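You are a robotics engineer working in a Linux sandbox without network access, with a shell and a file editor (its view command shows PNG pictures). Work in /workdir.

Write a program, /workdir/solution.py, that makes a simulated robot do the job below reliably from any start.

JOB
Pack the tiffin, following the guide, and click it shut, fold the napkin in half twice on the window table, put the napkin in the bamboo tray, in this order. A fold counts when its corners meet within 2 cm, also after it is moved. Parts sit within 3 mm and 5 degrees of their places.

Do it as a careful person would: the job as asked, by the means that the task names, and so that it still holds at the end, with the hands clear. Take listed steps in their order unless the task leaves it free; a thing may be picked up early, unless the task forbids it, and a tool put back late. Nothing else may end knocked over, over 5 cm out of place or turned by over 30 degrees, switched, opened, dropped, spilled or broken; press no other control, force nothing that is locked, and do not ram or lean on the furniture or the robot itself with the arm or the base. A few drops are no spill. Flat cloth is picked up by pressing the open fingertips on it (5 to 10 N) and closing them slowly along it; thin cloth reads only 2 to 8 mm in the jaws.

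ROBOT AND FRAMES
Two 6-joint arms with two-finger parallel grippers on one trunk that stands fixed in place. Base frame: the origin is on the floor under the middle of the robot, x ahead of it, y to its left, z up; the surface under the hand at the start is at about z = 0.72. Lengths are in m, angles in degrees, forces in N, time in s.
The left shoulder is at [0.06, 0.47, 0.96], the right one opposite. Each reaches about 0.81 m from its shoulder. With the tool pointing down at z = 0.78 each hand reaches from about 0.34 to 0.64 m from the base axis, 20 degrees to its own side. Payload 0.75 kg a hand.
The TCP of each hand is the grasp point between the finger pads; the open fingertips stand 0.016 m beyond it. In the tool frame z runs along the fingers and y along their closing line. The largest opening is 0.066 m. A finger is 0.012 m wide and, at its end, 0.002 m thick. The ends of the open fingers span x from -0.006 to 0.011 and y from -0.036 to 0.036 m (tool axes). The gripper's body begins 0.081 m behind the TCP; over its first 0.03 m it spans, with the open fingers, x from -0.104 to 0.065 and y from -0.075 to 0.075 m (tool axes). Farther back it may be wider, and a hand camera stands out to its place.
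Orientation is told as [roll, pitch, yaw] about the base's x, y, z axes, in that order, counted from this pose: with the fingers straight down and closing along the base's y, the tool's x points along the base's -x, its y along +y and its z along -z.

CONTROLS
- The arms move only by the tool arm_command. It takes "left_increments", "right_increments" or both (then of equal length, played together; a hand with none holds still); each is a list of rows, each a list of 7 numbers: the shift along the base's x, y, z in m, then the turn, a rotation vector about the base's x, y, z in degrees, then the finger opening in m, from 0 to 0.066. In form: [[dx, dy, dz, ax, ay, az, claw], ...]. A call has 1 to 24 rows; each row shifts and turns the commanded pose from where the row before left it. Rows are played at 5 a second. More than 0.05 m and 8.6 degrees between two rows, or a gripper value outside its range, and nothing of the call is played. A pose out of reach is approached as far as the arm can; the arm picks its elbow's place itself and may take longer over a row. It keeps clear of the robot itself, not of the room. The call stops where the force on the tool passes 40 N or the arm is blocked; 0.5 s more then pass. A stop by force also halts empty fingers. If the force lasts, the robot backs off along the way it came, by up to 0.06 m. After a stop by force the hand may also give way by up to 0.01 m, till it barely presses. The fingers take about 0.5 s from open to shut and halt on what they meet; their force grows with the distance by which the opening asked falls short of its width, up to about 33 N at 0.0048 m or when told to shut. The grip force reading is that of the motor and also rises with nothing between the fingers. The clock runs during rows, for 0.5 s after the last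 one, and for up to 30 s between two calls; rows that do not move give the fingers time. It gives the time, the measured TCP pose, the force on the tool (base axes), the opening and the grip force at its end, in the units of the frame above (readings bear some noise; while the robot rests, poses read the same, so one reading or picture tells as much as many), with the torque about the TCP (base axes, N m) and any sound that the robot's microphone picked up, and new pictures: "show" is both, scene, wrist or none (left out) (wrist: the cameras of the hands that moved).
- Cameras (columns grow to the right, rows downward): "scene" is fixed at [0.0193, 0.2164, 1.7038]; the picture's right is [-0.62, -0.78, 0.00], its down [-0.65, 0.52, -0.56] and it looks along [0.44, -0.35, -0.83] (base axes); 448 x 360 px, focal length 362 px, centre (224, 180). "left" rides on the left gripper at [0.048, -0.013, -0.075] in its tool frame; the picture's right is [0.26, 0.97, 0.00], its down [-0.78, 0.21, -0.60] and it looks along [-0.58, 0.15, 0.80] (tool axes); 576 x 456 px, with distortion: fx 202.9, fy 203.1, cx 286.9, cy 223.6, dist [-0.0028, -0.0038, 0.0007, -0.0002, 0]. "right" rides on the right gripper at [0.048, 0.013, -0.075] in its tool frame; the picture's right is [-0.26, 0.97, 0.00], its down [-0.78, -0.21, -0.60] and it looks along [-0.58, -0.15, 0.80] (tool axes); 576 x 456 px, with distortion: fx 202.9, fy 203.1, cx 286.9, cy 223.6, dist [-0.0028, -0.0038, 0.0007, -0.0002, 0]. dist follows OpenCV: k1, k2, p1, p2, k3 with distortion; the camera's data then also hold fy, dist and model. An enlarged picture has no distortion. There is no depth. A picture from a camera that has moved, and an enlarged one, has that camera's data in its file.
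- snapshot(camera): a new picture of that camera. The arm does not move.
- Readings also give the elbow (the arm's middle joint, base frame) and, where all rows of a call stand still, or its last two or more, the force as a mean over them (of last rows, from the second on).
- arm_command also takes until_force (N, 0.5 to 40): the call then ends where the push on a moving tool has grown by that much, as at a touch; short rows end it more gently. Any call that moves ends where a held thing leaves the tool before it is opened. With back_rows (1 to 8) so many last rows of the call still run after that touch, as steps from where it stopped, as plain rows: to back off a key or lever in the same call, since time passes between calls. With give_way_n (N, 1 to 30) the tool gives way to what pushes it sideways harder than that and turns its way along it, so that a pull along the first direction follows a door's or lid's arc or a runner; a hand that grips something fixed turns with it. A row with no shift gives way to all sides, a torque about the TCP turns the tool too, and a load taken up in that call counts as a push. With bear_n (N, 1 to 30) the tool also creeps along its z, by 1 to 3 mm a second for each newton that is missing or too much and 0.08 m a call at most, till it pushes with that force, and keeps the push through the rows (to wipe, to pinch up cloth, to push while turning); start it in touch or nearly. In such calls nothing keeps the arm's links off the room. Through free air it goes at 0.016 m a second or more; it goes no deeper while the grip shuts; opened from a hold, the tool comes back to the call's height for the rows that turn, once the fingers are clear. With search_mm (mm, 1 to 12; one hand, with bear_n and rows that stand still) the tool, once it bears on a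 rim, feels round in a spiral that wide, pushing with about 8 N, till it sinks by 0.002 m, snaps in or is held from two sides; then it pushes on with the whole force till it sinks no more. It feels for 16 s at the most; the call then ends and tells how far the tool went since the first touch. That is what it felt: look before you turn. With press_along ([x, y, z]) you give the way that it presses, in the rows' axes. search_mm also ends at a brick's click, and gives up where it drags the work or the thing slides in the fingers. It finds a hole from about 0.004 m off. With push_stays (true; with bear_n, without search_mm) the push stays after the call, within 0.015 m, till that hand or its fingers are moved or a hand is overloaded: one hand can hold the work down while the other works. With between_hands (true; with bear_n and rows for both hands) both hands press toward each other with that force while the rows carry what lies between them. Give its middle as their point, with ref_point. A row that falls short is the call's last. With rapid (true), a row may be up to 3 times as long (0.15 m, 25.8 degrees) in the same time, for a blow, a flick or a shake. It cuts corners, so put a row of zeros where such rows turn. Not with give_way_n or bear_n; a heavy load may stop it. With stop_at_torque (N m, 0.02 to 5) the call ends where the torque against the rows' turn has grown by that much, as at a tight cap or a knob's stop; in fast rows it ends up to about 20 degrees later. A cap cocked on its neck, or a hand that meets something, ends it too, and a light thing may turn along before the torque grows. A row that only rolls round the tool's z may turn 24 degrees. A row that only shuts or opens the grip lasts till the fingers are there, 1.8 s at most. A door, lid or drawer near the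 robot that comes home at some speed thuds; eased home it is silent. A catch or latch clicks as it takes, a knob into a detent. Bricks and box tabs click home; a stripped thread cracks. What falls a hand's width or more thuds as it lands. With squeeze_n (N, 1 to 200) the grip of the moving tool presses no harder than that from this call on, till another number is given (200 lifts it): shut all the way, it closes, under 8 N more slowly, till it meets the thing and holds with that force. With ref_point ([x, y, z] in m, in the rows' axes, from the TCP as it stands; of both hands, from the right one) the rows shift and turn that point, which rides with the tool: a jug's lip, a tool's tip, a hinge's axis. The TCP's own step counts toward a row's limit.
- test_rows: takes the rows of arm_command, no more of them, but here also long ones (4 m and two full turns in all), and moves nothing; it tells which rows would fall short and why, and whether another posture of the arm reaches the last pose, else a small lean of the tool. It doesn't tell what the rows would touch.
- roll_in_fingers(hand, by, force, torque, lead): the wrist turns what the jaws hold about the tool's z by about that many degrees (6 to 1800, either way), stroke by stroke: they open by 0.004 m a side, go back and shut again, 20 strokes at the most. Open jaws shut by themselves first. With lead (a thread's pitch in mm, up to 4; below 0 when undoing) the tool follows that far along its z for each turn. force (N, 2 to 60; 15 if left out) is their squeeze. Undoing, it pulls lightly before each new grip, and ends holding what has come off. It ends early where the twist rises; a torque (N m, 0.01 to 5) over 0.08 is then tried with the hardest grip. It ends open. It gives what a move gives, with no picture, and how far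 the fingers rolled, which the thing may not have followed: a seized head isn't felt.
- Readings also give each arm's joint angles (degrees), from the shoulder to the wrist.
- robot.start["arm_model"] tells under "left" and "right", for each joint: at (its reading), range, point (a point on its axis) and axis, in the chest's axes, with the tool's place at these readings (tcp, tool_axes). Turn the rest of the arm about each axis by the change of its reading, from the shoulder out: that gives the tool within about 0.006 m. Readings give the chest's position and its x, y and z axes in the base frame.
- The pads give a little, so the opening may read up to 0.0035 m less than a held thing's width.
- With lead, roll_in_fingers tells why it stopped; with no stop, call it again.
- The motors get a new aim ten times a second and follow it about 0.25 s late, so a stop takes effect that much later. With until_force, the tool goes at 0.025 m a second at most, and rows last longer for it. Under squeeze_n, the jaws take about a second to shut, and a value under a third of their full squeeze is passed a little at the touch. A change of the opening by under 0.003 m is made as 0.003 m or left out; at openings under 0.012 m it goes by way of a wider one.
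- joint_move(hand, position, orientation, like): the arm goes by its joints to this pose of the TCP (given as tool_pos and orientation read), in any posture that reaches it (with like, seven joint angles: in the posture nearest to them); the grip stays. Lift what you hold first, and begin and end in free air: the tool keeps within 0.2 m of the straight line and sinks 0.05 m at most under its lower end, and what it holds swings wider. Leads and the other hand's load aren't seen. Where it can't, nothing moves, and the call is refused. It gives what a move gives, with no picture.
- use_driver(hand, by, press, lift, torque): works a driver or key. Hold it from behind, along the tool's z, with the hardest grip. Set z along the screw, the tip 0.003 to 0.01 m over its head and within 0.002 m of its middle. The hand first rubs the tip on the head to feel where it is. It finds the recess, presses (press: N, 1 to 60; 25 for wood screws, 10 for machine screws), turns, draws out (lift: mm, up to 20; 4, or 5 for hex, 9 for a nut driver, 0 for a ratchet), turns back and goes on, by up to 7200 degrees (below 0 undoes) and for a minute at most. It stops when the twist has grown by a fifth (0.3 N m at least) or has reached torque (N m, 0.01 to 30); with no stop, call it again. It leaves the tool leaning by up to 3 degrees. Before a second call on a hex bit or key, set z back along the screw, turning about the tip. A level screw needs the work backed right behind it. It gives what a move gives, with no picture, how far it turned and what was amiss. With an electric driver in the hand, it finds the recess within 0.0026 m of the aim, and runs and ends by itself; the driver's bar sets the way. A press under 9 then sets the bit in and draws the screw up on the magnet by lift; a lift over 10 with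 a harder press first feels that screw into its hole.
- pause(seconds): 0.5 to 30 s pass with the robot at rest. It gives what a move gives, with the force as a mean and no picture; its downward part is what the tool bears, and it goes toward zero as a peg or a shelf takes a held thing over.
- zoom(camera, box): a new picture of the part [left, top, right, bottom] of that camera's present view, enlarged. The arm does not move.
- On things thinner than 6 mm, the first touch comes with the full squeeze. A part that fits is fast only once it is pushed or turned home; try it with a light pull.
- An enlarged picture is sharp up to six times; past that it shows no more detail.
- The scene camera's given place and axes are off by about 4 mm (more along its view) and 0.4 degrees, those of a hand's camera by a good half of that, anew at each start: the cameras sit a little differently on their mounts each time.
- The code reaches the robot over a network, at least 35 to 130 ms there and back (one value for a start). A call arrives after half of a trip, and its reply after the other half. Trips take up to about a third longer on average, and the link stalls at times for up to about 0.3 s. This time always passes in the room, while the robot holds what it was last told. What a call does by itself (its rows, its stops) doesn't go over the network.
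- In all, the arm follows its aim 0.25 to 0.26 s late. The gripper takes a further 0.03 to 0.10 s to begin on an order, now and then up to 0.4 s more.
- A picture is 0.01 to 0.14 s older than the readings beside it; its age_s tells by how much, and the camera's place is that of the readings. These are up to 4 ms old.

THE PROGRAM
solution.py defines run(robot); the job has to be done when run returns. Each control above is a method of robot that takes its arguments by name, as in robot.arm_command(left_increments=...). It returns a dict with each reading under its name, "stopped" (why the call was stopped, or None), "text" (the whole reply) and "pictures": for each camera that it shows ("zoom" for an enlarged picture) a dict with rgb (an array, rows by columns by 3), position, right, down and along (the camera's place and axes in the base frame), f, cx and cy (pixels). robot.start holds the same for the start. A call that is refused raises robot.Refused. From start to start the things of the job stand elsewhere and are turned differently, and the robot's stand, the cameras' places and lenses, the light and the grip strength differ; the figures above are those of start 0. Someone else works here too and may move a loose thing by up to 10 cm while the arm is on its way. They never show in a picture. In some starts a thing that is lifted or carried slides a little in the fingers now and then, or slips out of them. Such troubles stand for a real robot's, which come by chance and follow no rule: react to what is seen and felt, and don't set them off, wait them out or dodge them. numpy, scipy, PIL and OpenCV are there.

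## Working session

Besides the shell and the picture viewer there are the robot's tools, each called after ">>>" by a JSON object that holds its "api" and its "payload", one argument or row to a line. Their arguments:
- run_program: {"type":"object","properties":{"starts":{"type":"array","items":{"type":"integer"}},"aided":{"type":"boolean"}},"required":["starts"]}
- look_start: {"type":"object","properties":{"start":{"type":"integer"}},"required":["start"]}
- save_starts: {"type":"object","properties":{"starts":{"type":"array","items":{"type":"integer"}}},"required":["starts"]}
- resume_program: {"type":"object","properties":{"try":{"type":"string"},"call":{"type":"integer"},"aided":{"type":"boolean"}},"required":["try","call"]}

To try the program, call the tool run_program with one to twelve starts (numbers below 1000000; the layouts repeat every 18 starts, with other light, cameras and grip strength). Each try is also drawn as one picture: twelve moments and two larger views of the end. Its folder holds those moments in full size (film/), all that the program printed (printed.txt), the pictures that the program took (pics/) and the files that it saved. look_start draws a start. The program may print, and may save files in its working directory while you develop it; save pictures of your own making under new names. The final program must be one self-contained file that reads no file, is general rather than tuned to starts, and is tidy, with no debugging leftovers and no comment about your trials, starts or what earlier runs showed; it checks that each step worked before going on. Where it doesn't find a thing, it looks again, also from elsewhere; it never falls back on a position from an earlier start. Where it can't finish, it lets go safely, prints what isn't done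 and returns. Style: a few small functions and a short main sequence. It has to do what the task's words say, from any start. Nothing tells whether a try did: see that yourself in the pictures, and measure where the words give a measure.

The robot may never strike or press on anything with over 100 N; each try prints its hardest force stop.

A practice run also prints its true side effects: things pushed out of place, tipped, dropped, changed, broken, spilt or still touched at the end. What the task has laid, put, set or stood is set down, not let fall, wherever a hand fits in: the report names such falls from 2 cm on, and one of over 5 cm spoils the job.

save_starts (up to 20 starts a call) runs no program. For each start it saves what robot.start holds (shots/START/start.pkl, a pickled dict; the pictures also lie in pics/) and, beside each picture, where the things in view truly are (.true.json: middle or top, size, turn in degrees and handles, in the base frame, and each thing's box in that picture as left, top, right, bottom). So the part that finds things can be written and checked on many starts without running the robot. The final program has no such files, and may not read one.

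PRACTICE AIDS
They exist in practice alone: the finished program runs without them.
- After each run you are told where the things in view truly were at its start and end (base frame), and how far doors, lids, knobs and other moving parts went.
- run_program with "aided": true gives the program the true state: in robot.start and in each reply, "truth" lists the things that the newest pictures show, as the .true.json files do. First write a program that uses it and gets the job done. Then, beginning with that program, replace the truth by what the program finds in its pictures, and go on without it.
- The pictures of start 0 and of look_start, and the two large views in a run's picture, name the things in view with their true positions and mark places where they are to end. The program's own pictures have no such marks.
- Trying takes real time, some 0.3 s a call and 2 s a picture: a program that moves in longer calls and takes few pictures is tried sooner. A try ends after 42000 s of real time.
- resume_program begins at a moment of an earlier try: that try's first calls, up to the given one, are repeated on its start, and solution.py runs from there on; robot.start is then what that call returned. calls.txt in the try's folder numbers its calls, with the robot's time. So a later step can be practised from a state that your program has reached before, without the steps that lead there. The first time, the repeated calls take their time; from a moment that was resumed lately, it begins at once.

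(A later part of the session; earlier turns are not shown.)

```bash
cd /workdir && cat src/10_head* src/20_arm* && cat an53.py && cat t55.py t_h.py
```

```text
"""Pack the tiffin, fold the napkin twice and lay it in the bamboo tray."""
import re
from collections import namedtuple
from contextlib import suppress
from itertools import product

import cv2
import numpy as np
from scipy.ndimage import map_coordinates
from scipy.optimize import least_squares
from scipy.spatial import cKDTree
from scipy.spatial.transform import Rotation

TABLE_Z, BOARD_Z, TRAY_FLOOR = 0.720, 0.729, 0.733
BOARD_HALF = np.array([0.165, 0.300])
OPEN = 0.066
TIP = np.array([0.004, 0.0, 0.016])            # the fingertips' middle, in tool axes
UP = np.array([0.0, 0.0, 1.0])
DOWN_POSE = np.diag([-1.0, 1.0, -1.0])


class Trouble(Exception):
    """A step that cannot be finished."""


class Mishap(Trouble):
    """Something went wrong, and the step may be tried again."""


# ---------------------------------------------------------------- geometry

def turn(vector):
    return Rotation.from_rotvec(vector).as_matrix()


def turn_between(a, b):
    """The rotation vector, in base axes, that takes orientation a to b."""
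    return Rotation.from_matrix(b @ a.T).as_rotvec()


def heading(angle):
    return np.array([np.cos(angle), np.sin(angle), 0.0])


def bearing(vector):
    return np.arctan2(vector[1], vector[0])


def wrap(angle, period=2 * np.pi):
    return (angle + period / 2) % period - period / 2


def unit(v):
    return v / np.linalg.norm(v, axis=-1, keepdims=True)


def limited(vector, most):
    return vector * most / max(most, np.linalg.norm(vector))


def at(point, z):
    return np.array([point[0], point[1], z])


def gap(a, b):
    """The distance between two points on the plan."""
    return float(np.hypot(a[0] - b[0], a[1] - b[1]))


def leaning(lean, toward):
    """The turn that swings a hand's fingertips by an angle toward a bearing."""
    return turn(lean * np.cross(heading(toward), UP))


def hand_pose(yaw, lean=0.0, toward=0.0):
    """Fingers down, turned by yaw, and then leant."""
    return leaning(lean, toward) @ turn(yaw * UP) @ DOWN_POSE


def tip_pose(tip, rot):
    """The pose of the TCP that puts the fingertips at tip."""
    return tip - rot @ TIP, rot

# ---------------------------------------------------------------- arms

class Arm:
    """One arm. Poses are true ones: the readings corrected by the calibrated joint offsets."""
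    JOINTS = [0, 1, 3, 4, 5, 6]
    FRICTION = np.radians([0.27, 0.60, 0.42, 0.12, 0.18, 0.22])   # command lead that starts a joint

    def __init__(self, robot, side):
        self.robot, self.side = robot, side
        model, chest = robot.start["arm_model"][side], np.array(robot.start["chest position"])
        self.zero = np.radians(model["at"])[self.JOINTS]
        self.limits = np.radians(model["range"])[self.JOINTS]
        self.points = np.array(model["point"])[self.JOINTS] + chest
        self.axes = unit(np.array(model["axis"])[self.JOINTS])
        self.tcp = np.array(model["tcp"]) + chest
        self.tool = Rotation.from_matrix(np.transpose(model["tool_axes"])).as_matrix()
        self.shoulder = self.points[1]
        self.offsets, self.mount, self.lead = np.zeros(6), np.zeros(6), np.zeros(6)
        self.opening = OPEN
        self.read(robot.start)

    def forward(self, q):
        """Tool position, orientation and Jacobian at joint angles q."""
        rot, shift, axes, points = np.eye(3), np.zeros(3), [], []
        for axis, point, step in zip(self.axes, self.points, turn(self.axes * (q - self.zero)[:, None])):
            axes.append(rot @ axis)
            points.append(rot @ point + shift)
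            shift, rot = rot @ (point - step @ point) + shift, rot @ step
        pos = rot @ self.tcp + shift
        return pos, rot @ self.tool, np.hstack([np.cross(axes, pos - points), axes]).T

    def inverse(self, pos, rot, q):
        for _ in range(30):
            p, r, jac = self.forward(q)
            error = np.r_[pos - p, turn_between(r, rot)]
            if np.abs(error).max() < 2e-5:
                return q
            step = np.linalg.solve(jac.T @ jac + 1e-5 * np.eye(6), jac.T @ error)
            q = q + step / max(1.0, np.abs(step).max() / 0.4)
        return None

    def read(self, reply):
        self.reply = reply
        rot = Rotation.from_euler("xyz", reply[f"{self.side}_orientation"], degrees=True).as_matrix()
        q = np.radians(reply[f"{self.side}_joint angles"])[self.JOINTS]
        pos, model_rot, jac = self.forward(q)
        error = np.r_[reply[f"{self.side}_tool_pos"] - pos, turn_between(model_rot, rot @ DOWN_POSE)]
        weight = np.array([1, 1, 1, 0.1, 0.1, 0.1])
        self.q = q + np.linalg.lstsq(np.vstack([jac * weight[:, None], 0.1 * np.eye(6)]),
                                     np.r_[error * weight, np.zeros(6)], rcond=None)[0]
        self.width, self.squeeze = reply[f"{self.side}_width"], reply[f"{self.side}_grip_force"]
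        self.force = np.array(reply[f"{self.side}_ft_force"])

    @property
    def pos(self):
        return self.forward(self.q + self.offsets)[0]

    @property
    def rot(self):
        return self.forward(self.q + self.offsets)[1]

    @property
    def tip(self):
        """The middle between the fingertips."""
        return self.pos + self.rot @ TIP

    def spare(self, q):
        """How far the joints are from the ends of their ranges."""
        return (np.ptp(self.limits, axis=1) / 2 - np.abs(q - self.offsets - self.limits.mean(1))).min()

    def trace(self, poses):
        """Joint readings along a list of poses, or None if the arm cannot follow them."""
        path = [self.q + self.offsets]
        for pos, rot in poses:
            path.append(self.inverse(pos, rot, path[-1]))
            if path[-1] is None or self.spare(path[-1]) < -0.15:
                return None
        return np.array(path[1:]) - self.offsets

    def line(self, pos, rot, step=0.03):
        """Poses on the straight way from here to a pose; the wrist rolls the way that its range allows."""
        p, r = self.pos, self.rot
        goal = self.posture(pos, rot)
        roll = 0.0 if goal is None else (goal - self.q - self.offsets)[5] * (self.axes[5] @ self.tool[:, 2])
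        spin = turn_between(r @ turn(roll * UP), rot)
        angle = np.linalg.norm(spin + roll * r[:, 2]) if abs(roll) < 0.3 else np.linalg.norm(spin) + abs(roll)
        count = int(max(np.linalg.norm(pos - p) / step, angle / np.radians(7))) + 1
        return [(p + (pos - p) * k, turn(spin * k) @ r @ turn(roll * k * UP)) for k in np.arange(1, count + 1) / count]

    def posture(self, pos, rot, margin=0.03):
        """The joint angles, elbow up and wrist bent, that reach a pose with this much to spare; or None."""
        q = np.array([0.0, 0.3, 1.5, 0.0, 1.2, 0.0])
        q[0] = self.axes[0, 2] * bearing(pos - 0.2 * rot[:, 2] - self.shoulder)
        _, near, jac = self.forward(q)
        q[5] = turn_between(near, rot) @ jac[3:, 5]
        q = self.inverse(pos, rot, q)
        if q is None:
            return None
        q[5] = wrap(q[5])
        return q if self.spare(q) > margin and q[4] > 0.15 else None

    def reaching(self, tip, rot, toward=None):
        """The pose with the fingertips at tip, leant from rot toward a bearing no more than the reach asks."""
        toward = bearing(tip - self.shoulder) if toward is None else toward
        for bend, lean in product((0.7, 0.55, 0.35), np.arange(0, 1.0, 0.04)):
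            pose = tip_pose(tip, leaning(lean, toward) @ rot)
            q = self.posture(*pose, margin=0.1)
            if q is not None and q[2] > bend:
                return pose
        return tip_pose(tip, rot)

    def rows(self, path):
        """Increments along a joint path, each joint led by its friction; and the last aim."""
        last, rows = self.q, []
        pos, rot, _ = self.forward(last + self.lead)
        for q in path:
            self.lead = np.clip(self.lead + 8 * (q - last), -self.FRICTION, self.FRICTION)
            p, r, _ = self.forward(q + self.lead)
            shift, spin = limited(p - pos, 0.049), limited(turn_between(rot, r), 0.148)
            rows.append([*shift, *np.degrees(spin), self.opening])
            last, pos, rot = q, pos + shift, turn(spin) @ rot
        return rows, last + self.lead

    def follow(self, poses, **options):
        return follow({self: poses}, **options)

    def move(self, pos, rot=None, step=0.03, within=None, **options):
        """Go straight to a pose; with `within`, correct until the TCP is that near."""
        rot = self.rot if rot is None else rot
        self.follow(self.line(pos, rot, step), **options)
        for _ in range(6 if within else 0):
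            if np.linalg.norm(self.pos - pos) < within:
                break
            self.follow(self.line(pos, rot, step))
        return self.reply

    def grip(self, opening, rows=1, **options):
        """Take the fingers to an opening in so many rows."""
        start, self.opening = min(self.width, OPEN), opening
        return play({self: [[0] * 6 + [w] for w in np.linspace(start, opening, rows + 1)[1:]]}, **options)


def play(rows, **options):
    """Play the rows of one arm, or of both at once; "short" tells after which row an arm fell short."""
    arms = list(rows)
    for first in range(0, len(rows[arms[0]]), 24):
        increments = {f"{arm.side}_increments": rows[arm][first:first + 24] for arm in arms}
        reply = arms[0].robot.arm_command(**increments, **options)
        short = re.search(r"out of reach.*?row (\d+)", reply["text"])
        reply["short"] = short and first + int(short[1])
        if reply["stopped"] or short:
            break
    for arm in arms:
        arm.read(reply)
    return reply


def follow(poses, **options):
    """Take one arm, or both in step, through closely spaced poses."""
    plans = {}
    for arm, way in poses.items():
        path = arm.trace(way)
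        if path is None:
            raise Mishap(f"the {arm.side} arm cannot reach {np.round(way[-1][0], 3)}")
        plans[arm] = arm.rows(path)
    reply = play({arm: rows for arm, (rows, _) in plans.items()}, **options)
    for arm, (_, aim) in plans.items():
        arm.lead = np.clip(aim - arm.q, -1.3 * arm.FRICTION, 1.3 * arm.FRICTION) * (not reply["stopped"] and not reply["short"])
    if reply["stopped"]:
        raise Mishap(reply["stopped"])
    if reply["short"] and len(poses) > 1 and any(np.linalg.norm(arm.pos - way[reply["short"] - 1][0]) > 0.015 for arm, way in poses.items()):
        raise Mishap("the hands cannot keep in step")
    if reply["short"] and reply["short"] < len(way):
        return follow({arm: way[reply["short"]:] for arm, way in poses.items()}, **options)
    return reply


def sweep(ways, step=0.02):
    """Take one arm, or both in step, through poses that may lie far apart."""
    last, poses = [(arm.pos, arm.rot) for arm in ways], {arm: [] for arm in ways}
    for goals in zip(*ways.values()):
        legs = [(pos, rot, goal[0] - pos, turn_between(rot, goal[1])) for (pos, rot), goal in zip(last, goals)]
        count = 1 + int(max(max(np.linalg.norm(shift) / step, np.linalg.norm(spin) / 0.11) for *_, shift, spin in legs))
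        for arm, (pos, rot, shift, spin) in zip(ways, legs):
            poses[arm] += [(pos + shift * k, turn(spin * k) @ rot) for k in np.arange(1, count + 1) / count]
        last = goals
    return follow(poses)


def settle(goals, within=0.002):
    """Bring one hand, or both, to rest at poses."""
    for _ in range(5):
        sweep({arm: [goal] for arm, goal in goals.items()})
        if all(np.linalg.norm(arm.pos - pos) < within for arm, (pos, _) in goals.items()):
            break
from off import *
d=load('f2/160_start40.pkl',40); L,R=d.L,d.R
for far,w in (((.46,.182),-50),((.48,.195),-45),((.491,.213),-36),((.505,.205),-36),((.51,.225),-30)):
  o=[]
  for inward,h,lean in ((0,.07,.25),(INSET,.038,.31),(INSET,.007,.36)):
    p,r=hem_poses(L,R,beside(at(far,0),D(w),-.011-h,inward)+h*UP,D(w),lean)[R]; q=R.posture(p,r)
    o+=['%.3f'%gap(p+r@TIP,R.shoulder),None if q is None else q[[2,4]].round(2),'l%d'%np.degrees(np.arccos(-r[2,2])),'low %d'%(1e3*((p+hand_points(0)[0][-120:]@r.T)[:,2].min()-.72))]
  print(far,w,*o)
for f,k in (('f1/160_start37.pkl',0),('runs/162_start61/state.pkl',6),('f1/153_start2.pkl',0)):
    v=load(f,1,slice(k,k+1)).views[0]; rgb=sample(v.rgb,v.project(at(v.from_tool(TIP+[.02,0,0]),TABLE_Z)+ring(.0065))); print(((rgb[:,1]-rgb[:,2])/(rgb.sum(1)+20)>.115).mean())
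def run(robot):
    d=Dev(robot); L,R=d.L,d.R; hooks(d)
    try:
        park(L)
        if DRY: park(R); near=float(os.environ.get('NEAR',.21)); bench=Bench(R,P(near+.22,-.47,0)); bench.things=[Thing('tray',P(*eval(os.environ.get('TRAY','.36,-.28')),.749),0)]; globals().update(inspect=lambda b,t:look_down(b,t.pos,.8))
        else:
            bench,views=take_stock(R); calibrate_both(L,bench,views); d.board=bench.board; near=bench.board[0]-TABLE_EDGE; print('near %.3f'%near,end=' ')
        fetch_napkin(L,R,fold_napkin(L,R,near),near); stow_napkin(bench)
        for A in (L,R): retire(A)
    except Trouble as e: print('TROUBLE',e)
    finally: d.save()
def hooks(d):
    L,R=d.L,d.R; d.ims=[]; d.stage=1; m=lambda v:str((np.array(v)*1e3).round().astype(int).tolist()).replace(' ',''); p=lambda *a:print(*a,end=' ')
    def add(im,tag):
        im=cv2.resize(im[...,::-1].clip(0,255).astype(np.uint8),(280,224)); cv2.putText(im,tag,(3,14),0,.5,(255,0,0),2); d.ims.append(im); n=(len(d.ims)+4)//5
        cv2.imwrite('m.png',np.vstack([np.hstack((d.ims+[d.ims[0]*0]*5)[5*i:5*i+5]) for i in range(n)]))
    def cam(A,tag): add(d.look(A,tag).rgb[20:360,75:500],tag)
    def pic(tag,h=.12): add(d.scene(at(corners(d).mean(0),.74),h)['pictures']['zoom']['rgb'],tag)
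    def mx(): c=corners(d); return round(1e3*max(np.linalg.norm(u-q) for u in c for q in c))
    def pairs(way):
        c=corners(d); B=np.array([heading(way),heading(way+np.pi/2)]); i=np.argsort(c@heading(way)); a,b=sorted(i[:2]),sorted(i[2:]); d.order=(a,b)
        return m([B@(c[a[1]]-c[a[0]]),B@(c[b[1]]-c[b[0]])])
    def four(way):
        c=corners(d); B=np.array([heading(way),heading(way+np.pi/2),UP]); a,b=getattr(d,'order',([0,3],[1,2])); return m((c[a]-c[b].mean(0))@B.T)
    def dbg(tag,*a):
        if DRY:
            if tag in('face','back','far','set','up','folded','mishap','passed','laid','stowed'): print(tag,*['%s %s q%s l%d'%(A.side[0],m(A.tip),np.degrees(A.q).round().astype(int),np.degrees(np.arccos(-A.rot[2,2]))) for A in (L,R)],a if tag=='mishap' else '')
            return
        if tag=='survey': return p('box',*([m(a[0].middle[:2]),round(np.degrees(a[0].angle))] if d.stage!=2 else []),m(a[0].sides))
        if tag=='hover': return np.linalg.norm(list(a[0].values()))>.008 and p('hov',m([v[:2] for v in a[0].values()]))
        if tag=='pressed': return p(''.join('%s%+.0f'%(A.side[0],v*1e3) for A,v in a[0].items()))
        if tag=='shut': return p('w',*['%.1f'%(A.width*1e3) for A in a[0]])
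        if tag=='level': return 0 and p('~'+''.join('%s%+.1f/%+.1f'%(A.side[0],np.degrees(v),np.degrees(A.rot[2,1]-v)) for A,v in zip(*a)))
        if tag=='gathered': return p('<%s%+.0f,%.0f,n%d>'%(a[0].side[0],(a[1]+a[2])/2*1e3,(.032+a[2]-a[1])*1e3,a[3]))
        if tag=='see': return (cam(a[1],a[0]),p(a[0],'M%d'%mx())) if len(a)>1 else None
        if tag=='hang': d.look(L); c=corners(d); return p('hang',m([c[1,2]-c[2,2],c[0,2]-c[3,2]]))
        if tag=='table': return p('table',m(a[0][1]),'%.1f %.0f'%(np.degrees(a[1]),a[2]))
        if tag=='slid': return p('slid',m(a[0][:2]))
        if tag=='face': cam(L,tag); c=corners(d); return p('face %.1f'%(L.width*1e3),'M%d'%mx() if d.stage>2 else m([(L.tip-mine(d,u))@L.rot[:,2] for u in c if gap(u,L.tip)<.08]))
        if tag=='passed': cam(R,tag); return p('passed %.1f'%(R.width*1e3),'M%d'%mx())
        if tag=='laid': cam(R,tag); return p('laid M%d'%mx())
        if tag=='stowed': d.look(R); pic('tray',.16); return print('TRAY',four(a[0]),'MAX',mx(),m((np.array(d.true('napkin')[0]['centre'])-d.true('bamboo tray')[0]['centre'])),d.true('napkin')[0]['lies_open'],'t=%.0f'%R.reply['t'])
        if tag=='in tray': return print('in tray',m(a[0].sides),m(a[1][:2]))
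        if tag=='back': return p('back',pairs(a[1]))
        if tag=='drawn': return p('d%+.0f'%(a[0]*1e3))
        if tag=='end': return p('end',m(a[0]))
        if tag=='far': c=corners(d); d.k=c[:,2].argsort()[:2]; d.c=c[d.k].mean(0); return p('far',m(a[0][:2]),round(np.degrees(a[1])),'d%.0f'%((a[0]-L.tip)@heading(a[1])*1e3))
        if tag=='set': cam(L,tag); return p('moved',m((corners(d)[d.k].mean(0)-d.c)[:2]),'b%.0f'%np.degrees(-L.rot[:,2]@heading(a[1])),'set',four(a[1]))
        if tag=='up': a[0] is L and cam(L,tag); return a[0] is L and p('up',four(a[1]))
        if tag=='folded': d.stage=3; cam(L,tag); return print('\n  F2',four(a[1]),'MAX',mx())
        if tag=='raised': cam(R,tag); return p('w%.1f'%(R.width*1e3),*([four(np.pi/2)] if d.stage==3 else []))
        if tag=='entry':
            t=mine(d,d.true('bamboo tray')[0]['centre']); return p('tray',m((t-a[0].pos)[:2]),'%.2f'%a[0].support)
        if tag=='mishap':
            pic(tag,.2); d.mishaps=getattr(d,'mishaps',0)+1
            if d.mishaps>globals().get('RETRIES',0): raise Trouble('stop')
            return
        if tag=='left':
            d.look(R if d.stage==3 else L)
            if d.stage==1: pic('fold1',.18); print('\n  F1',pairs(a[0]+np.pi/2))
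            d.stage+=1
    def look(arm): return d.look(arm)
    globals().update(DEBUG=dbg,look=look)
    if DRY:
        y=float(os.environ.get('YAW',0)); bx=lambda p,s,a:Box(p,np.array(s),a,turn(a*UP).T[:2]); d.boxes=[bx(P(*eval(os.environ.get('AT','.4,.07')),.72),(.26,.26),y),bx(P(.417,.01,.72),(.13,.26),FIRST_WAY+y/3),bx(P(.365,.195,.72),(.13,.13),D(125)),bx(P(.36,-.32,.72),(.13,.13),0),bx(P(.36,-.28,.72),(.13,.13),0)]
        class Fake:
            def __init__(s,*a): s.points=np.array([[.438,.17]])
            def box(s,n): return d.boxes[0]
            def recentre(s,b): return b.middle
        def srv(arm,guess,inner=survey):
            b=d.boxes[0]; print('survey',m(guess),m(b.middle)); r=inner(arm,b.middle); d.boxes.pop(0); return r
        globals().update(survey=srv,Cloth=Fake,stripes=lambda *a:0,good_ridge=lambda *a:True,hem=lambda *a:0,weave=lambda v,p,w:w,table_edge=lambda arm:(arm.move(*arm.reaching(P(.38,.28,.9),hand_pose(0))),(P(.45,float(os.environ.get('Y',.3)),TABLE_Z),0))[1])
def resumed(robot,folder):
    import glob
    VAR=eval(open('/workdir/var.txt').read()); k=int(open('/workdir/k.txt').read()); open('/workdir/k.txt','w').write(str(k+1)); V=VAR[k%len(VAR)]; globals().update(V)
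    r=robot.snapshot(camera='scene'); f='/workdir/runs/%s/state.pkl'%globals().get('FROM',folder)
    d=Dev(robot,f); d.note(r); hooks(d)
    for A in (d.L,d.R): A.opening=A.width*(A.width>.005)
    return d
```

```bash
cd /workdir && sed -n 280,420p src/70_napkin*; cat src/90_main*
```

```text
            rot = leaning(-lean, toward) @ turn(spin * UP) @ rot
            ways[arm].append(arm.reaching(tip, rot, toward + np.pi * (heading(toward) @ (tip - arm.shoulder) < 0)))
    sweep(ways, step)
    return {arm: way[-1] for arm, way in ways.items()}


def drape(poses, ahead, end, toward):
    """Lift pinched cloth till it hangs, turn its side `ahead` toward a bearing, brush it along and lay it flat up to `end`."""
    start, spin = at(np.mean([arm.tip for arm in poses], 0), TABLE_Z), wrap(toward - ahead)
    holds = {arm: (at(arm.tip - start + 0.002 * unit(at(arm.tip - start, 0)), 0), rot) for arm, (_, rot) in poses.items()}
    (begin, _, lean), *slope = [(end + way * heading(toward) + height * UP, spin, lean) for way, height, lean in BRUSH]
    settle(carry(holds, ahead, [(start + 0.03 * UP, 0, 0)]), 0.003)
    DEBUG("lifted", holds)
    carry(holds, ahead, [(at(start + (begin - start) * k, begin[2]), spin * k, lean * k) for k in (0, 0.25, 0.5, 0.75, 1, 1, 1)])
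    DEBUG("hang", toward)
    settle(carry(holds, ahead, slope, 0.012), 0.004)
    DEBUG("down", toward)
    let_go(poses, toward)
    DEBUG("left", toward)


def let_go(arms, toward):
    """Open the fingers a little, and tip the ridge over forward on the way up."""
    for arm in arms:
        arm.opening = 0.02
    play({arm: [[0] * 6 + [w] for w in (0.012, 0.02)] for arm in arms})
    sweep({arm: [arm.reaching(arm.tip + way * heading(toward) + rise * away(arm.rot), arm.rot) for way, rise in ((0.02, 0.02), (0.025, 0.08))]
           for arm in arms}, 0.01)


def slide_napkin(arm, pose, shift, spin=0.0):
    """Press the open fingertips on the napkin, and draw and turn it on the table."""
    arm.opening, (pos, rot) = OPEN, pose
    arm.move(pos + 0.07 * UP, rot)
    press_on({arm: pose}, LIGHT_PRESS if spin else PRESS)
    DEBUG("see", "on")
    for _ in range(4):
        rest, twist = at(pos + shift - arm.pos, 0), spin - turn_between(rot, arm.rot)[2]
        count = round(max(np.linalg.norm(rest) / 0.008, abs(twist) / 0.07))
        if count:
            play({arm: [[*rest / count, 0, 0, np.degrees(twist) / count, OPEN]] * count}, **LIGHT_PRESS)
    lift_off([arm], 0.016)
    arm.move(arm.pos + 0.06 * UP)


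def line_ends(left, right, box):
    """The hands' poses at both ends of the middle line that runs across the table; None if these are out of easy reach."""
    poses = {}
    for arm, yaw in ((left, box.angle - np.pi / 2), (right, box.angle + np.pi / 2)):
        poses[arm] = pos, rot = arm.reaching(box.middle - heading(yaw) * (box.sides[1] / 2 - 0.03), hand_pose(yaw, 0.21, yaw), yaw)
        if pos[0] < 0.29 or rot[2, 2] > -0.85 or any(arm.posture(pos + rise * UP, rot, 0.08) is None for rise in (0, 0.1)):
            return None
    return poses


def first_fold(left, right, box, red):
    """Pinch both ends of the middle line, let the halves hang together, and draw them toward the robot."""
    poses, left.opening, right.opening = line_ends(left, right, box), RIDGE, RIDGE
    aims = hover(poses, box, red)
    for strict in (True, False, False):
        press_astride(aims, red)
        pinch_layer(aims)
        aims = {arm: aim for arm, aim in aims.items() if not good_ridge(arm, red, strict)}
        if not aims:
            return drape(poses, box.angle + np.pi, FIRST_END, FIRST_WAY)
        stroke(dict.fromkeys(aims, np.arange(0.012, 0.05, 0.006)))
        lift_off(aims, 0.016)
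        for arm in aims:
            arm.grip(RIDGE)
    raise Mishap("the napkin is not in the fingers")


def beside(corner, way, ahead, inward):
    """A point of the doubled napkin: ahead of an open corner along the way that it lies, and inward from its open edge."""
    return at(corner + ahead * heading(way) - inward * heading(way + np.pi / 2), TABLE_Z)


def overhang(arm, box, near, length):
    """Slide the napkin till its left end stands out so far past the table's edge; give its open corner and its way."""
    edge, slant = table_edge(arm)
    out, way = heading(slant + np.pi / 2), slant - np.radians(87)
    goal = edge + (max(near + 0.15, 0.41) - edge[0]) * heading(slant) + length * out
    corner, lies = box.middle - box.sides / 2 @ box.axes, wrap(box.angle + np.pi / 2)
    for slack in (-0.002, 0.005, 0.007):
        spot = beside(corner, lies, 0.045, 0.055)
        shift = beside(goal, way, 0.045, 0.055) - spot
        slide_napkin(arm, tip_pose(spot, hand_pose(lies + np.pi)), shift + slack * np.sign(shift @ out) * out, way - lies)
        arm.move(*tip_pose(goal + 0.075 * UP, hand_pose(slant)))
        corner, lies = find_corner(look(arm), goal, way, -1)
        DEBUG("slid", corner - goal)
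        if -0.003 < (corner - goal) @ out < 0.008:
            return corner, way
    raise Mishap("the napkin does not slide to the table's edge")


def pinch_faces(arm, spot, way):
    """Take all layers that overhang the table by their faces, with the fingertips at spot, and stand the hand up over the table."""
    def pose(ahead, height, lean=1.3):
        return tip_pose(spot + ahead * heading(way) + height * UP, hand_pose(way + np.pi / 2, lean, way))

    arm.opening = 0.06
    arm.move(*pose(-0.06, 0.07))
    arm.move(*pose(-0.05, 0), within=0.002)
    arm.move(*pose(0, 0.001), step=0.008, within=0.0015)
    arm.grip(0.012, 6, squeeze_n=200)
    arm.grip(0.0)
    arm.grip(0.0)
    DEBUG("face", arm)
    if arm.width < 0.0005:
        raise Mishap("the napkin's corner is not in the fingers")
    sweep({arm: [pose(0.015 * share, 0.005, 1.3 - share) for share in (0, 0.5, 1)]}, 0.01)


def draw_back(left, right, corner, way, goal):
    """Press on the far end and draw the napkin back on to the table, the held corner following."""
    right.opening = 0.04
    pos, rot = right.reaching(beside(corner, way, 0.23, 0.075), hand_pose(way + np.radians(150)))
    right.move(*right.reaching(pos + 0.12 * UP, rot))
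    press_on({right: (pos, rot)}, LIGHT_PRESS)
    ends = {right: (beside(goal, SECOND_WAY, 0.23, 0.075), hand_pose(np.pi / 2, 0.1, np.pi / 2)),
            left: (beside(goal, SECOND_WAY, STUB, INSET), hand_pose(SECOND_WAY + np.pi / 2, 0.25, SECOND_WAY))}
    starts = {arm: (arm.tip, arm.rot) for arm in ends}
    for share in (0.25, 0.5, 0.75, 1, 1):
        rows = {}
        for arm, (tip, rot) in starts.items():
            pos, rot = tip_pose(tip + share * (ends[arm][0] - tip), turn(share * turn_between(rot, ends[arm][1])) @ rot)
            rows[arm] = [[*at(pos - arm.pos, 0) / 6, *np.degrees(turn_between(arm.rot, rot)) / 6, arm.opening]] * 6
        play(rows, **LIGHT_PRESS)
    lift_off([right], 0.016)
    lift_off([left], 0.006)
    right.move(*right.reaching(right.tip + 0.07 * UP, right.rot))


def pinch_edge(arm, rot, edge, inward, depth):
    """Stand an edge up in the jaws: one fingertip holds the cloth this deep inside while the other scoops; tell whether it is held."""
    arm.opening = 0.034
    press_on({arm: tip_pose(edge + (depth - arm.opening / 2) * inward, rot)}, tilt=0.025 * rot[:, 1] @ inward)
    widths = [*np.arange(0.03, 0.0105, -0.004), 0, 0]
    play({arm: [[*0.0025 * inward, 0, 0, 0, width] for width in widths] + [[0] * 7] * 2}, **PRESS)
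    arm.opening = 0.0
    lift_off([arm], 0.01)


# ---------------------------------------------------------------- the job

def run(robot):
    left, right = Arm(robot, "left"), Arm(robot, "right")
    undone = ["pack the tiffin", "fold the napkin twice", "put the napkin in the tray"]
    try:
        park(left)
        bench, views = take_stock(right)
        pack_tiffin(bench)
        undone.pop(0)
        calibrate_both(left, bench, views)
        near = bench.board[0] - TABLE_EDGE
        box = fold_napkin(left, right, near)
        undone.pop(0)
        fetch_napkin(left, right, box, near)
        stow_napkin(bench)
    except (Trouble, robot.Refused) as trouble:
        print(f"Not done: {'; '.join(undone)} ({trouble})")
    for arm in (left, right):
        retire(arm)
```

```bash
cd /workdir && cat > an54.py <<'E'
from off import *
d=load('f2/160_start40.pkl',40); L,R=d.L,d.R
print(np.degrees(R.limits).round())
for far,w in (((.46,.182),-50),((.491,.213),-36),((.505,.205),-36),((.51,.225),-30)):
  for inward,h,lean in ((INSET,.038,.31),(INSET,.007,.36)):
    way=D(w); tip=beside(at(far,0),way,-.011-h,inward)+h*UP
    rot=leaning(-lean, way) @ hand_pose(way + np.pi / 2, APART[1], way + np.pi / 2); t=tip - (SPAN + 0.01) * heading(way + np.pi / 2) + 0.002 * UP
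    print(far,w,h,'%.3f'%gap(t,R.shoulder))
    for l in np.arange(0,1,.12):
        p,r=tip_pose(t,leaning(l,bearing(t-R.shoulder))@rot); q=R.posture(p,r,-1)
        print('   l%.2f'%l,None if q is None else (np.degrees(q).round(),'%.2f'%R.spare(q)),'tilt%d'%np.degrees(np.arccos(-r[2,2])),'low %d'%(1e3*((p+hand_points(0)[0][-120:]@r.T)[:,2].min()-.72)))
E
python3 an54.py; grep -A3 -h "far" runs/162_start58/printed.txt | tail -8
```

```text
[[-175.  175.]
 [-104.   70.]
 [   2.  178.]
 [-175.  175.]
 [-105.  126.]
 [-175.  175.]]
(0.46, 0.182) -50 0.038 0.699
   l0.00 (array([64., 63., 48.,  2., 33., 28.]), '0.12') tilt36 low 64
   l0.12 (array([64., 60., 58.,  3., 19., 26.]), '0.18') tilt43 low 48
   l0.24 None tilt49 low 32
   l0.36 None tilt56 low 17
   l0.48 None tilt63 low 1
   l0.60 None tilt70 low -13
   l0.72 None tilt77 low -27
   l0.84 None tilt84 low -40
   l0.96 None tilt91 low -52
(0.46, 0.182) -50 0.007 0.687
   l0.00 (array([60., 63., 55., 13., 25., 17.]), '0.12') tilt37 low 29
   l0.12 (array([60., 61., 63., 26., 13.,  3.]), '0.16') tilt44 low 13
   l0.24 None tilt51 low -2
   l0.36 None tilt58 low -17
   l0.48 None tilt64 low -32
   l0.60 None tilt71 low -47
   l0.72 None tilt78 low -60
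   l0.84 None tilt85 low -73
   l0.96 None tilt92 low -86
(0.491, 0.213) -36 0.038 0.723
   l0.00 None tilt36 low 64
   l0.12 (array([58., 69., 39., 24., 33., -7.]), '0.03') tilt42 low 50
   l0.24 (array([ 58.,  65.,  50.,  40.,  21., -24.]), '0.09') tilt49 low 36
   l0.36 (array([ 58.,  64.,  57.,  75.,  14., -60.]), '0.11') tilt56 low 22
   l0.48 (array([  58.,   64.,   62.,  118.,   16., -105.]), '0.11') tilt62 low 8
   l0.60 (array([  58.,   65.,   65.,  141.,   24., -129.]), '0.08') tilt69 low -4
   l0.72 (array([  58.,   68.,   65.,  151.,   32., -140.]), '0.04') tilt76 low -16
   l0.84 (array([  58.,   71.,   64.,  157.,   40., -146.]), '-0.01') tilt83 low -28
   l0.96 None tilt89 low -39
(0.491, 0.213) -36 0.007 0.719
   l0.00 None tilt37 low 29
   l0.12 (array([ 54.,  73.,  38.,  34.,  33., -17.]), '-0.04') tilt43 low 15
   l0.24 (array([ 54.,  69.,  48.,  53.,  23., -38.]), '0.01') tilt50 low 2
   l0.36 (array([ 54.,  68.,  55.,  85.,  19., -71.]), '0.03') tilt56 low -11
   l0.48 (array([  54.,   69.,   59.,  116.,   21., -104.]), '0.02') tilt63 low -24
   l0.60 (array([  54.,   71.,   61.,  134.,   28., -124.]), '-0.01') tilt70 low -37
   l0.72 (array([  54.,   73.,   61.,  144.,   35., -135.]), '-0.05') tilt76 low -49
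   l0.84 (array([  54.,   77.,   59.,  150.,   43., -141.]), '-0.11') tilt83 low -60
   l0.96 (array([  54.,   81.,   55.,  153.,   50., -146.]), '-0.19') tilt90 low -70
(0.505, 0.205) -36 0.038 0.723
   l0.00 None tilt36 low 64
   l0.12 (array([57., 69., 39., 25., 34., -9.]), '0.02') tilt42 low 50
   l0.24 (array([ 57.,  65.,  50.,  41.,  22., -27.]), '0.08') tilt49 low 37
   l0.36 (array([ 56.,  64.,  57.,  74.,  15., -61.]), '0.11') tilt56 low 23
   l0.48 (array([  56.,   64.,   62.,  115.,   17., -103.]), '0.11') tilt62 low 9
   l0.60 (array([  56.,   65.,   64.,  139.,   24., -127.]), '0.08') tilt69 low -3
   l0.72 (array([  56.,   68.,   65.,  149.,   32., -139.]), '0.04') tilt76 low -15
   l0.84 (array([  56.,   71.,   64.,  155.,   40., -146.]), '-0.01') tilt82 low -27
   l0.96 (array([  56.,   75.,   61.,  158.,   48., -150.]), '-0.08') tilt89 low -38
(0.505, 0.205) -36 0.007 0.720
   l0.00 None tilt37 low 29
   l0.12 (array([ 53.,  73.,  36.,  34.,  35., -18.]), '-0.06') tilt43 low 15
   l0.24 (array([ 53.,  70.,  47.,  53.,  24., -39.]), '0.00') tilt50 low 2
   l0.36 (array([ 53.,  69.,  54.,  82.,  20., -70.]), '0.02') tilt56 low -10
   l0.48 (array([  52.,   69.,   58.,  113.,   22., -102.]), '0.02') tilt63 low -23
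   l0.60 (array([  52.,   71.,   60.,  131.,   28., -122.]), '-0.01') tilt69 low -36
   l0.72 (array([  52.,   73.,   60.,  142.,   35., -134.]), '-0.05') tilt76 low -48
   l0.84 (array([  52.,   77.,   59.,  148.,   43., -141.]), '-0.11') tilt83 low -59
   l0.96 (array([  52.,   81.,   55.,  152.,   49., -146.]), '-0.19') tilt89 low -69
(0.51, 0.225) -30 0.038 0.737
   l0.00 None tilt36 low 64
   l0.12 None tilt42 low 51
   l0.24 (array([ 55.,  72.,  36.,  37.,  32., -27.]), '-0.03') tilt48 low 39
   l0.36 (array([ 55.,  69.,  46.,  59.,  22., -51.]), '0.02') tilt55 low 26
   l0.48 (array([ 55.,  68.,  52.,  91.,  20., -84.]), '0.04') tilt62 low 13
   l0.60 (array([  55.,   69.,   56.,  119.,   23., -114.]), '0.02') tilt68 low 1
   l0.72 (array([  55.,   71.,   57.,  135.,   30., -131.]), '-0.01') tilt75 low -10
   l0.84 (array([  55.,   74.,   57.,  144.,   37., -141.]), '-0.06') tilt81 low -21
   l0.96 (array([  55.,   77.,   54.,  149.,   44., -147.]), '-0.13') tilt88 low -31
(0.51, 0.225) -30 0.007 0.737
   l0.00 None tilt37 low 29
   l0.12 None tilt43 low 17
   l0.24 (array([ 51.,  80.,  26.,  42.,  36., -31.]), '-0.17') tilt49 low 4
   l0.36 (array([ 51.,  76.,  39.,  63.,  27., -55.]), '-0.10') tilt56 low -7
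   l0.48 (array([ 51.,  75.,  45.,  89.,  24., -83.]), '-0.08') tilt62 low -19
   l0.60 (array([  51.,   75.,   49.,  112.,   27., -107.]), '-0.09') tilt68 low -30
   l0.72 (array([  51.,   77.,   50.,  127.,   32., -124.]), '-0.13') tilt75 low -41
   l0.84 (array([  51.,   81.,   48.,  136.,   38., -134.]), '-0.18') tilt81 low -52
   l0.96 (array([  51.,   85.,   44.,  141.,   44., -141.]), '-0.26') tilt88 low -61
box [131,260] table 301 0.5 14 slid [-12,0] face 2.0 [14,15] back [[-2,-3],[0,2]] end 8 w1.5 far [470,181] -45 d101 far [490,212] -36 d78 far [491,213] -36 d49 napkin: the right arm cannot reach [0.425 0.143 0.744]; trying again
  !! t=807.1 ['stopped in row 3 (left hand): the force on the tool changed by as much as was asked; the commanded pose now li']
box [144,134] box [140,136] table 300 0.5 10 slid [2,3] face 2.9 [32,8,11,22] before M235 passed 2.0 M231 passed 2.2 M230 tray [-2,-5] 0.80 laid M197 TRAY [[-208,25,-4],[-25,10,2]] MAX 209 [-2,-11,1] 0.37 t=953
in tray [132,191] [-5,14]
```

```bash
cd /workdir; python3 - <<'E'
import json,glob
import numpy as np
rows=[]
for s in range(100,118):
    f=glob.glob(f'shots/{s}/pics/*scene.true.json')[0]; t=json.load(open(f))
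    th=t if isinstance(t,list) else t.get('things',t)
    if s==100: print([x['name'] for x in th])
    print(s,[(x['name'][:6],np.round(x.get('centre',x.get('middle',[0,0,0]))[:2],3).tolist()) for x in th if any(k in x['name'] for k in('board','napkin','tray','table'))])
E
```

```text
['yellow rice tin', 'roti roll', 'roti roll', 'roti roll', 'laddoo sweet', 'laddoo sweet', 'laddoo sweet', 'laddoo sweet', 'red tiffin tin', 'green tiffin tin', 'tiffin lid', 'napkin', 'tray', 'bamboo tray', 'blue board']
100 [('napkin', [0.437, 0.135]), ('tray', [0, 0]), ('bamboo', [0.367, -0.284]), ('blue b', [0.44, -0.48])]
101 [('napkin', [0.433, 0.131]), ('tray', [0, 0]), ('bamboo', [0.373, -0.269]), ('blue b', [0.429, -0.471])]
102 [('napkin', [0.392, 0.16]), ('window', [0, 0]), ('tray', [0, 0]), ('bamboo', [0.367, -0.292]), ('blue b', [0.435, -0.49])]
103 [('napkin', [0.478, 0.127]), ('tray', [0, 0]), ('bamboo', [0.367, -0.292]), ('blue b', [0.435, -0.49])]
104 [('napkin', [0.516, 0.141]), ('window', [0, 0]), ('tray', [0, 0]), ('bamboo', [0.417, -0.242]), ('blue b', [0.485, -0.44])]
105 [('napkin', [0.506, 0.154]), ('window', [0, 0]), ('tray', [0, 0]), ('bamboo', [0.41, -0.215]), ('blue b', [0.485, -0.44])]
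106 [('napkin', [0.43, 0.123]), ('window', [0, 0]), ('tray', [0, 0]), ('blue b', [0.437, -0.47]), ('bamboo', [0.37, -0.272])]
107 [('napkin', [0.355, 0.082]), ('tray', [0, 0]), ('bamboo', [0.367, -0.292]), ('blue b', [0.435, -0.49])]
108 [('napkin', [0.421, 0.065]), ('window', [0, 0]), ('tray', [0, 0]), ('blue b', [0.435, -0.49]), ('bamboo', [0.367, -0.292])]
109 [('napkin', [0.452, 0.172]), ('window', [0, 0]), ('tray', [0, 0]), ('blue b', [0.483, -0.437]), ('bamboo', [0.415, -0.239])]
110 [('napkin', [0.445, 0.134]), ('tray', [0, 0]), ('bamboo', [0.417, -0.241]), ('blue b', [0.48, -0.441])]
111 [('napkin', [0.433, 0.092]), ('tray', [0, 0]), ('bamboo', [0.367, -0.265]), ('blue b', [0.435, -0.49])]
112 [('napkin', [0.361, 0.124]), ('window', [0, 0]), ('tray', [0, 0]), ('bamboo', [0.364, -0.257]), ('blue b', [0.433, -0.455])]
113 [('napkin', [0.371, 0.098]), ('tray', [0, 0]), ('bamboo', [0.367, -0.292]), ('blue b', [0.435, -0.49])]
114 [('napkin', [0.429, 0.079]), ('tray', [0, 0]), ('bamboo', [0.367, -0.292]), ('blue b', [0.435, -0.49])]
115 [('napkin', [0.403, 0.103]), ('window', [0, 0]), ('tray', [0, 0]), ('blue b', [0.43, -0.488]), ('bamboo', [0.363, -0.289])]
116 [('napkin', [0.399, 0.097]), ('window', [0, 0]), ('tray', [0, 0]), ('blue b', [0.435, -0.49]), ('bamboo', [0.314, -0.304])]
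117 [('napkin', [0.445, 0.154]), ('window', [0, 0]), ('tray', [0, 0]), ('bamboo', [0.419, -0.235]), ('blue b', [0.486, -0.433])]
```

```bash
cd /workdir && ls runs/162_start58/ runs/162_start58/film | head -40
```

```text
runs/162_start58/:
calls.txt
film
film.png
m.png
pics
printed.txt
solution.py
state.pkl

runs/162_start58/film:
00_0s.png
01_39s.png
02_74s.png
03_110s.png
04_157s.png
05_217s.png
06_339s.png
07_474s.png
08_618s.png
09_708s.png
10_829s.png
11_964s.png
```

View /workdir/runs/162_start58/film.png

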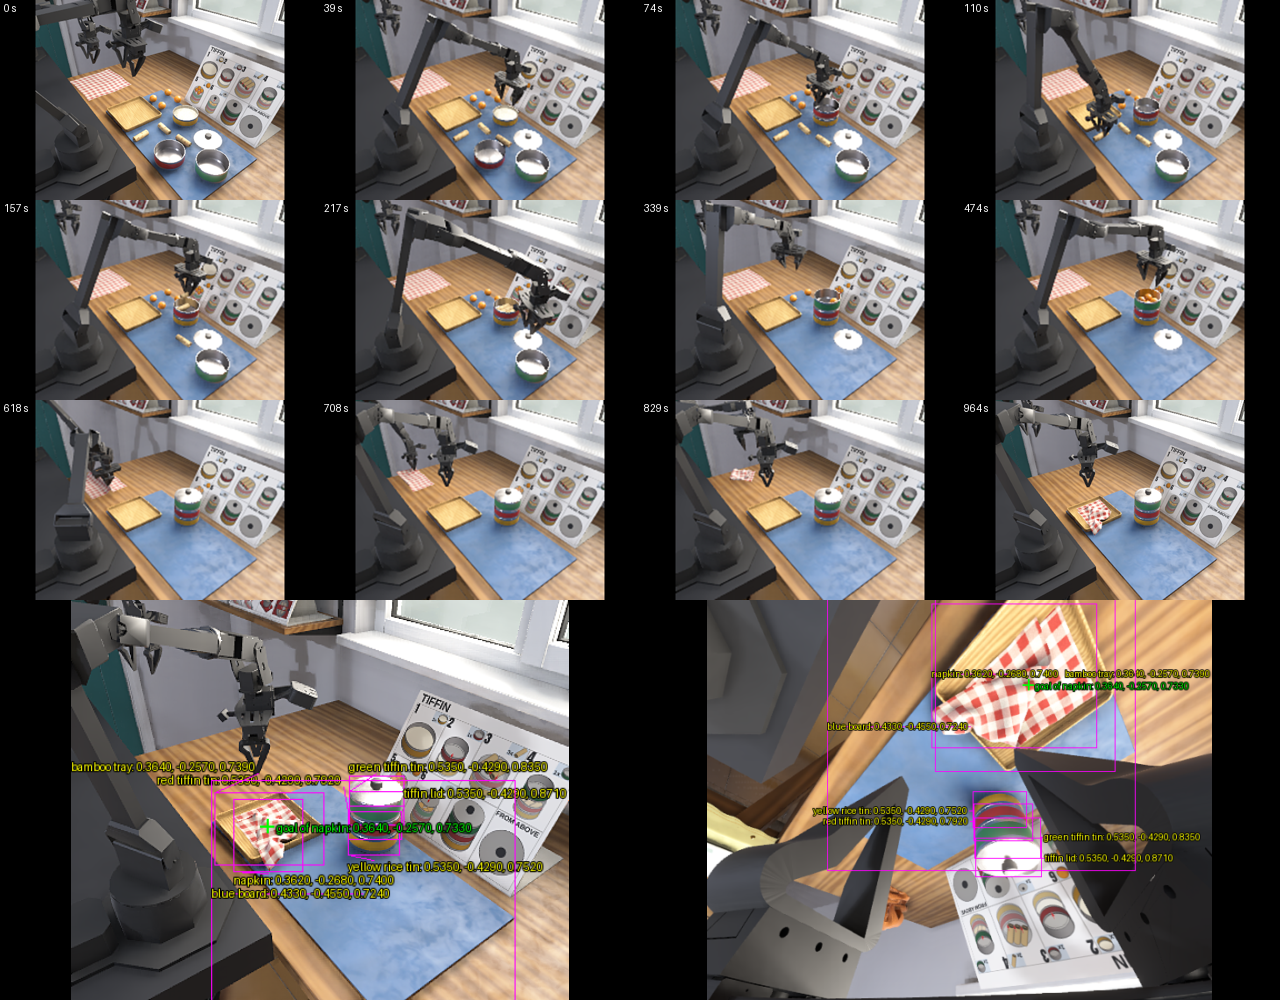

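```bash
cd /workdir && cat an52.py; python3 an52.py 157 160 162 2>&1 | cut -c1-200 | tail -32
```

```text
import re,glob,sys,numpy as np
rows=[]
for f in sorted(sum([glob.glob('runs/%s_start*/printed.txt'%r) for r in sys.argv[1:]],[])):
    t=open(f).read(); m=re.search(r'end (-?\d+) w([\d.]+) far (\S+) (-?\d+) d(\d+) far (\S+) (-?\d+) d(\d+) far (\S+) \S+ d(\d+) moved (\S+) b\d+ set (\S+) up (\S+)',t)
    if not m or '160_start37' in f: continue
    g=[np.array(eval(x)) for x in m.groups()]; f2=np.array(eval(re.search(r'F2 (\S+)',t)[1])); o=(f2-g[11]).mean(0); w=np.radians(g[6]); h=np.array([np.cos(w),np.sin(w)])
    rows.append((o[0],'%s end %d w%.1f d%d %d>%d shift %+.0f moved %+.0f over %+.0f %+.0f'%(f[5:8]+f[14:].split('/')[0].rjust(3),g[0],g[1],g[4],g[3],g[6],(g[8]-g[2])@h,g[10]@h,o[0],o[1])))
for r in sorted(rows): print(r[1])
160 51 end 7 w2.2 d94 -48>-45 shift -1 moved -4 over +10 +4
162 59 end 8 w2.0 d88 -55>-56 shift -0 moved +7 over +10 -4
160 46 end 9 w1.6 d100 -52>-50 shift -0 moved +7 over +12 -2
162 56 end -3 w1.9 d95 -50>-49 shift -2 moved +2 over +12 +2
157 30 end 7 w2.3 d107 -49>-49 shift -11 moved +6 over +12 -2
162 53 end 12 w2.0 d88 -51>-49 shift -1 moved +3 over +13 -2
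160 43 end 6 w1.5 d94 -54>-53 shift +2 moved +4 over +14 -3
160 45 end 0 w2.9 d87 -50>-49 shift -2 moved +7 over +14 -10
162 54 end 8 w1.8 d95 -52>-57 shift +8 moved +9 over +14 +2
162 57 end 9 w2.2 d98 -48>-46 shift -1 moved +1 over +16 +1
160 52 end -8 w7.7 d101 -58>-59 shift +2 moved +9 over +16 -3
157 31 end 3 w1.7 d109 -53>-53 shift +1 moved +6 over +18 +4
157 41 end 1 w2.0 d87 -53>-53 shift -1 moved +5 over +18 -0
162 55 end 2 w2.0 d99 -46>-44 shift +0 moved +2 over +18 +2
157 44 end 3 w2.7 d99 -49>-48 shift -1 moved +2 over +20 -2
157 39 end 6 w1.5 d90 -46>-45 shift -1 moved +4 over +24 -6
160 42 end 21 w2.0 d90 -56>-61 shift +9 moved +10 over +24 -2
160 40 end -3 w2.1 d84 -58>-58 shift +0 moved +4 over +25 -6
157 36 end 4 w1.9 d82 -54>-54 shift -1 moved +10 over +32 -6
157 32 end 6 w1.9 d87 -45>-38 shift +1 moved +4 over +34 -4
162 62 end 18 w2.1 d87 -45>-46 shift -1 moved +5 over +37 +2
162 60 end -2 w2.1 d76 -53>-53 shift -2 moved +5 over +40 -7
```

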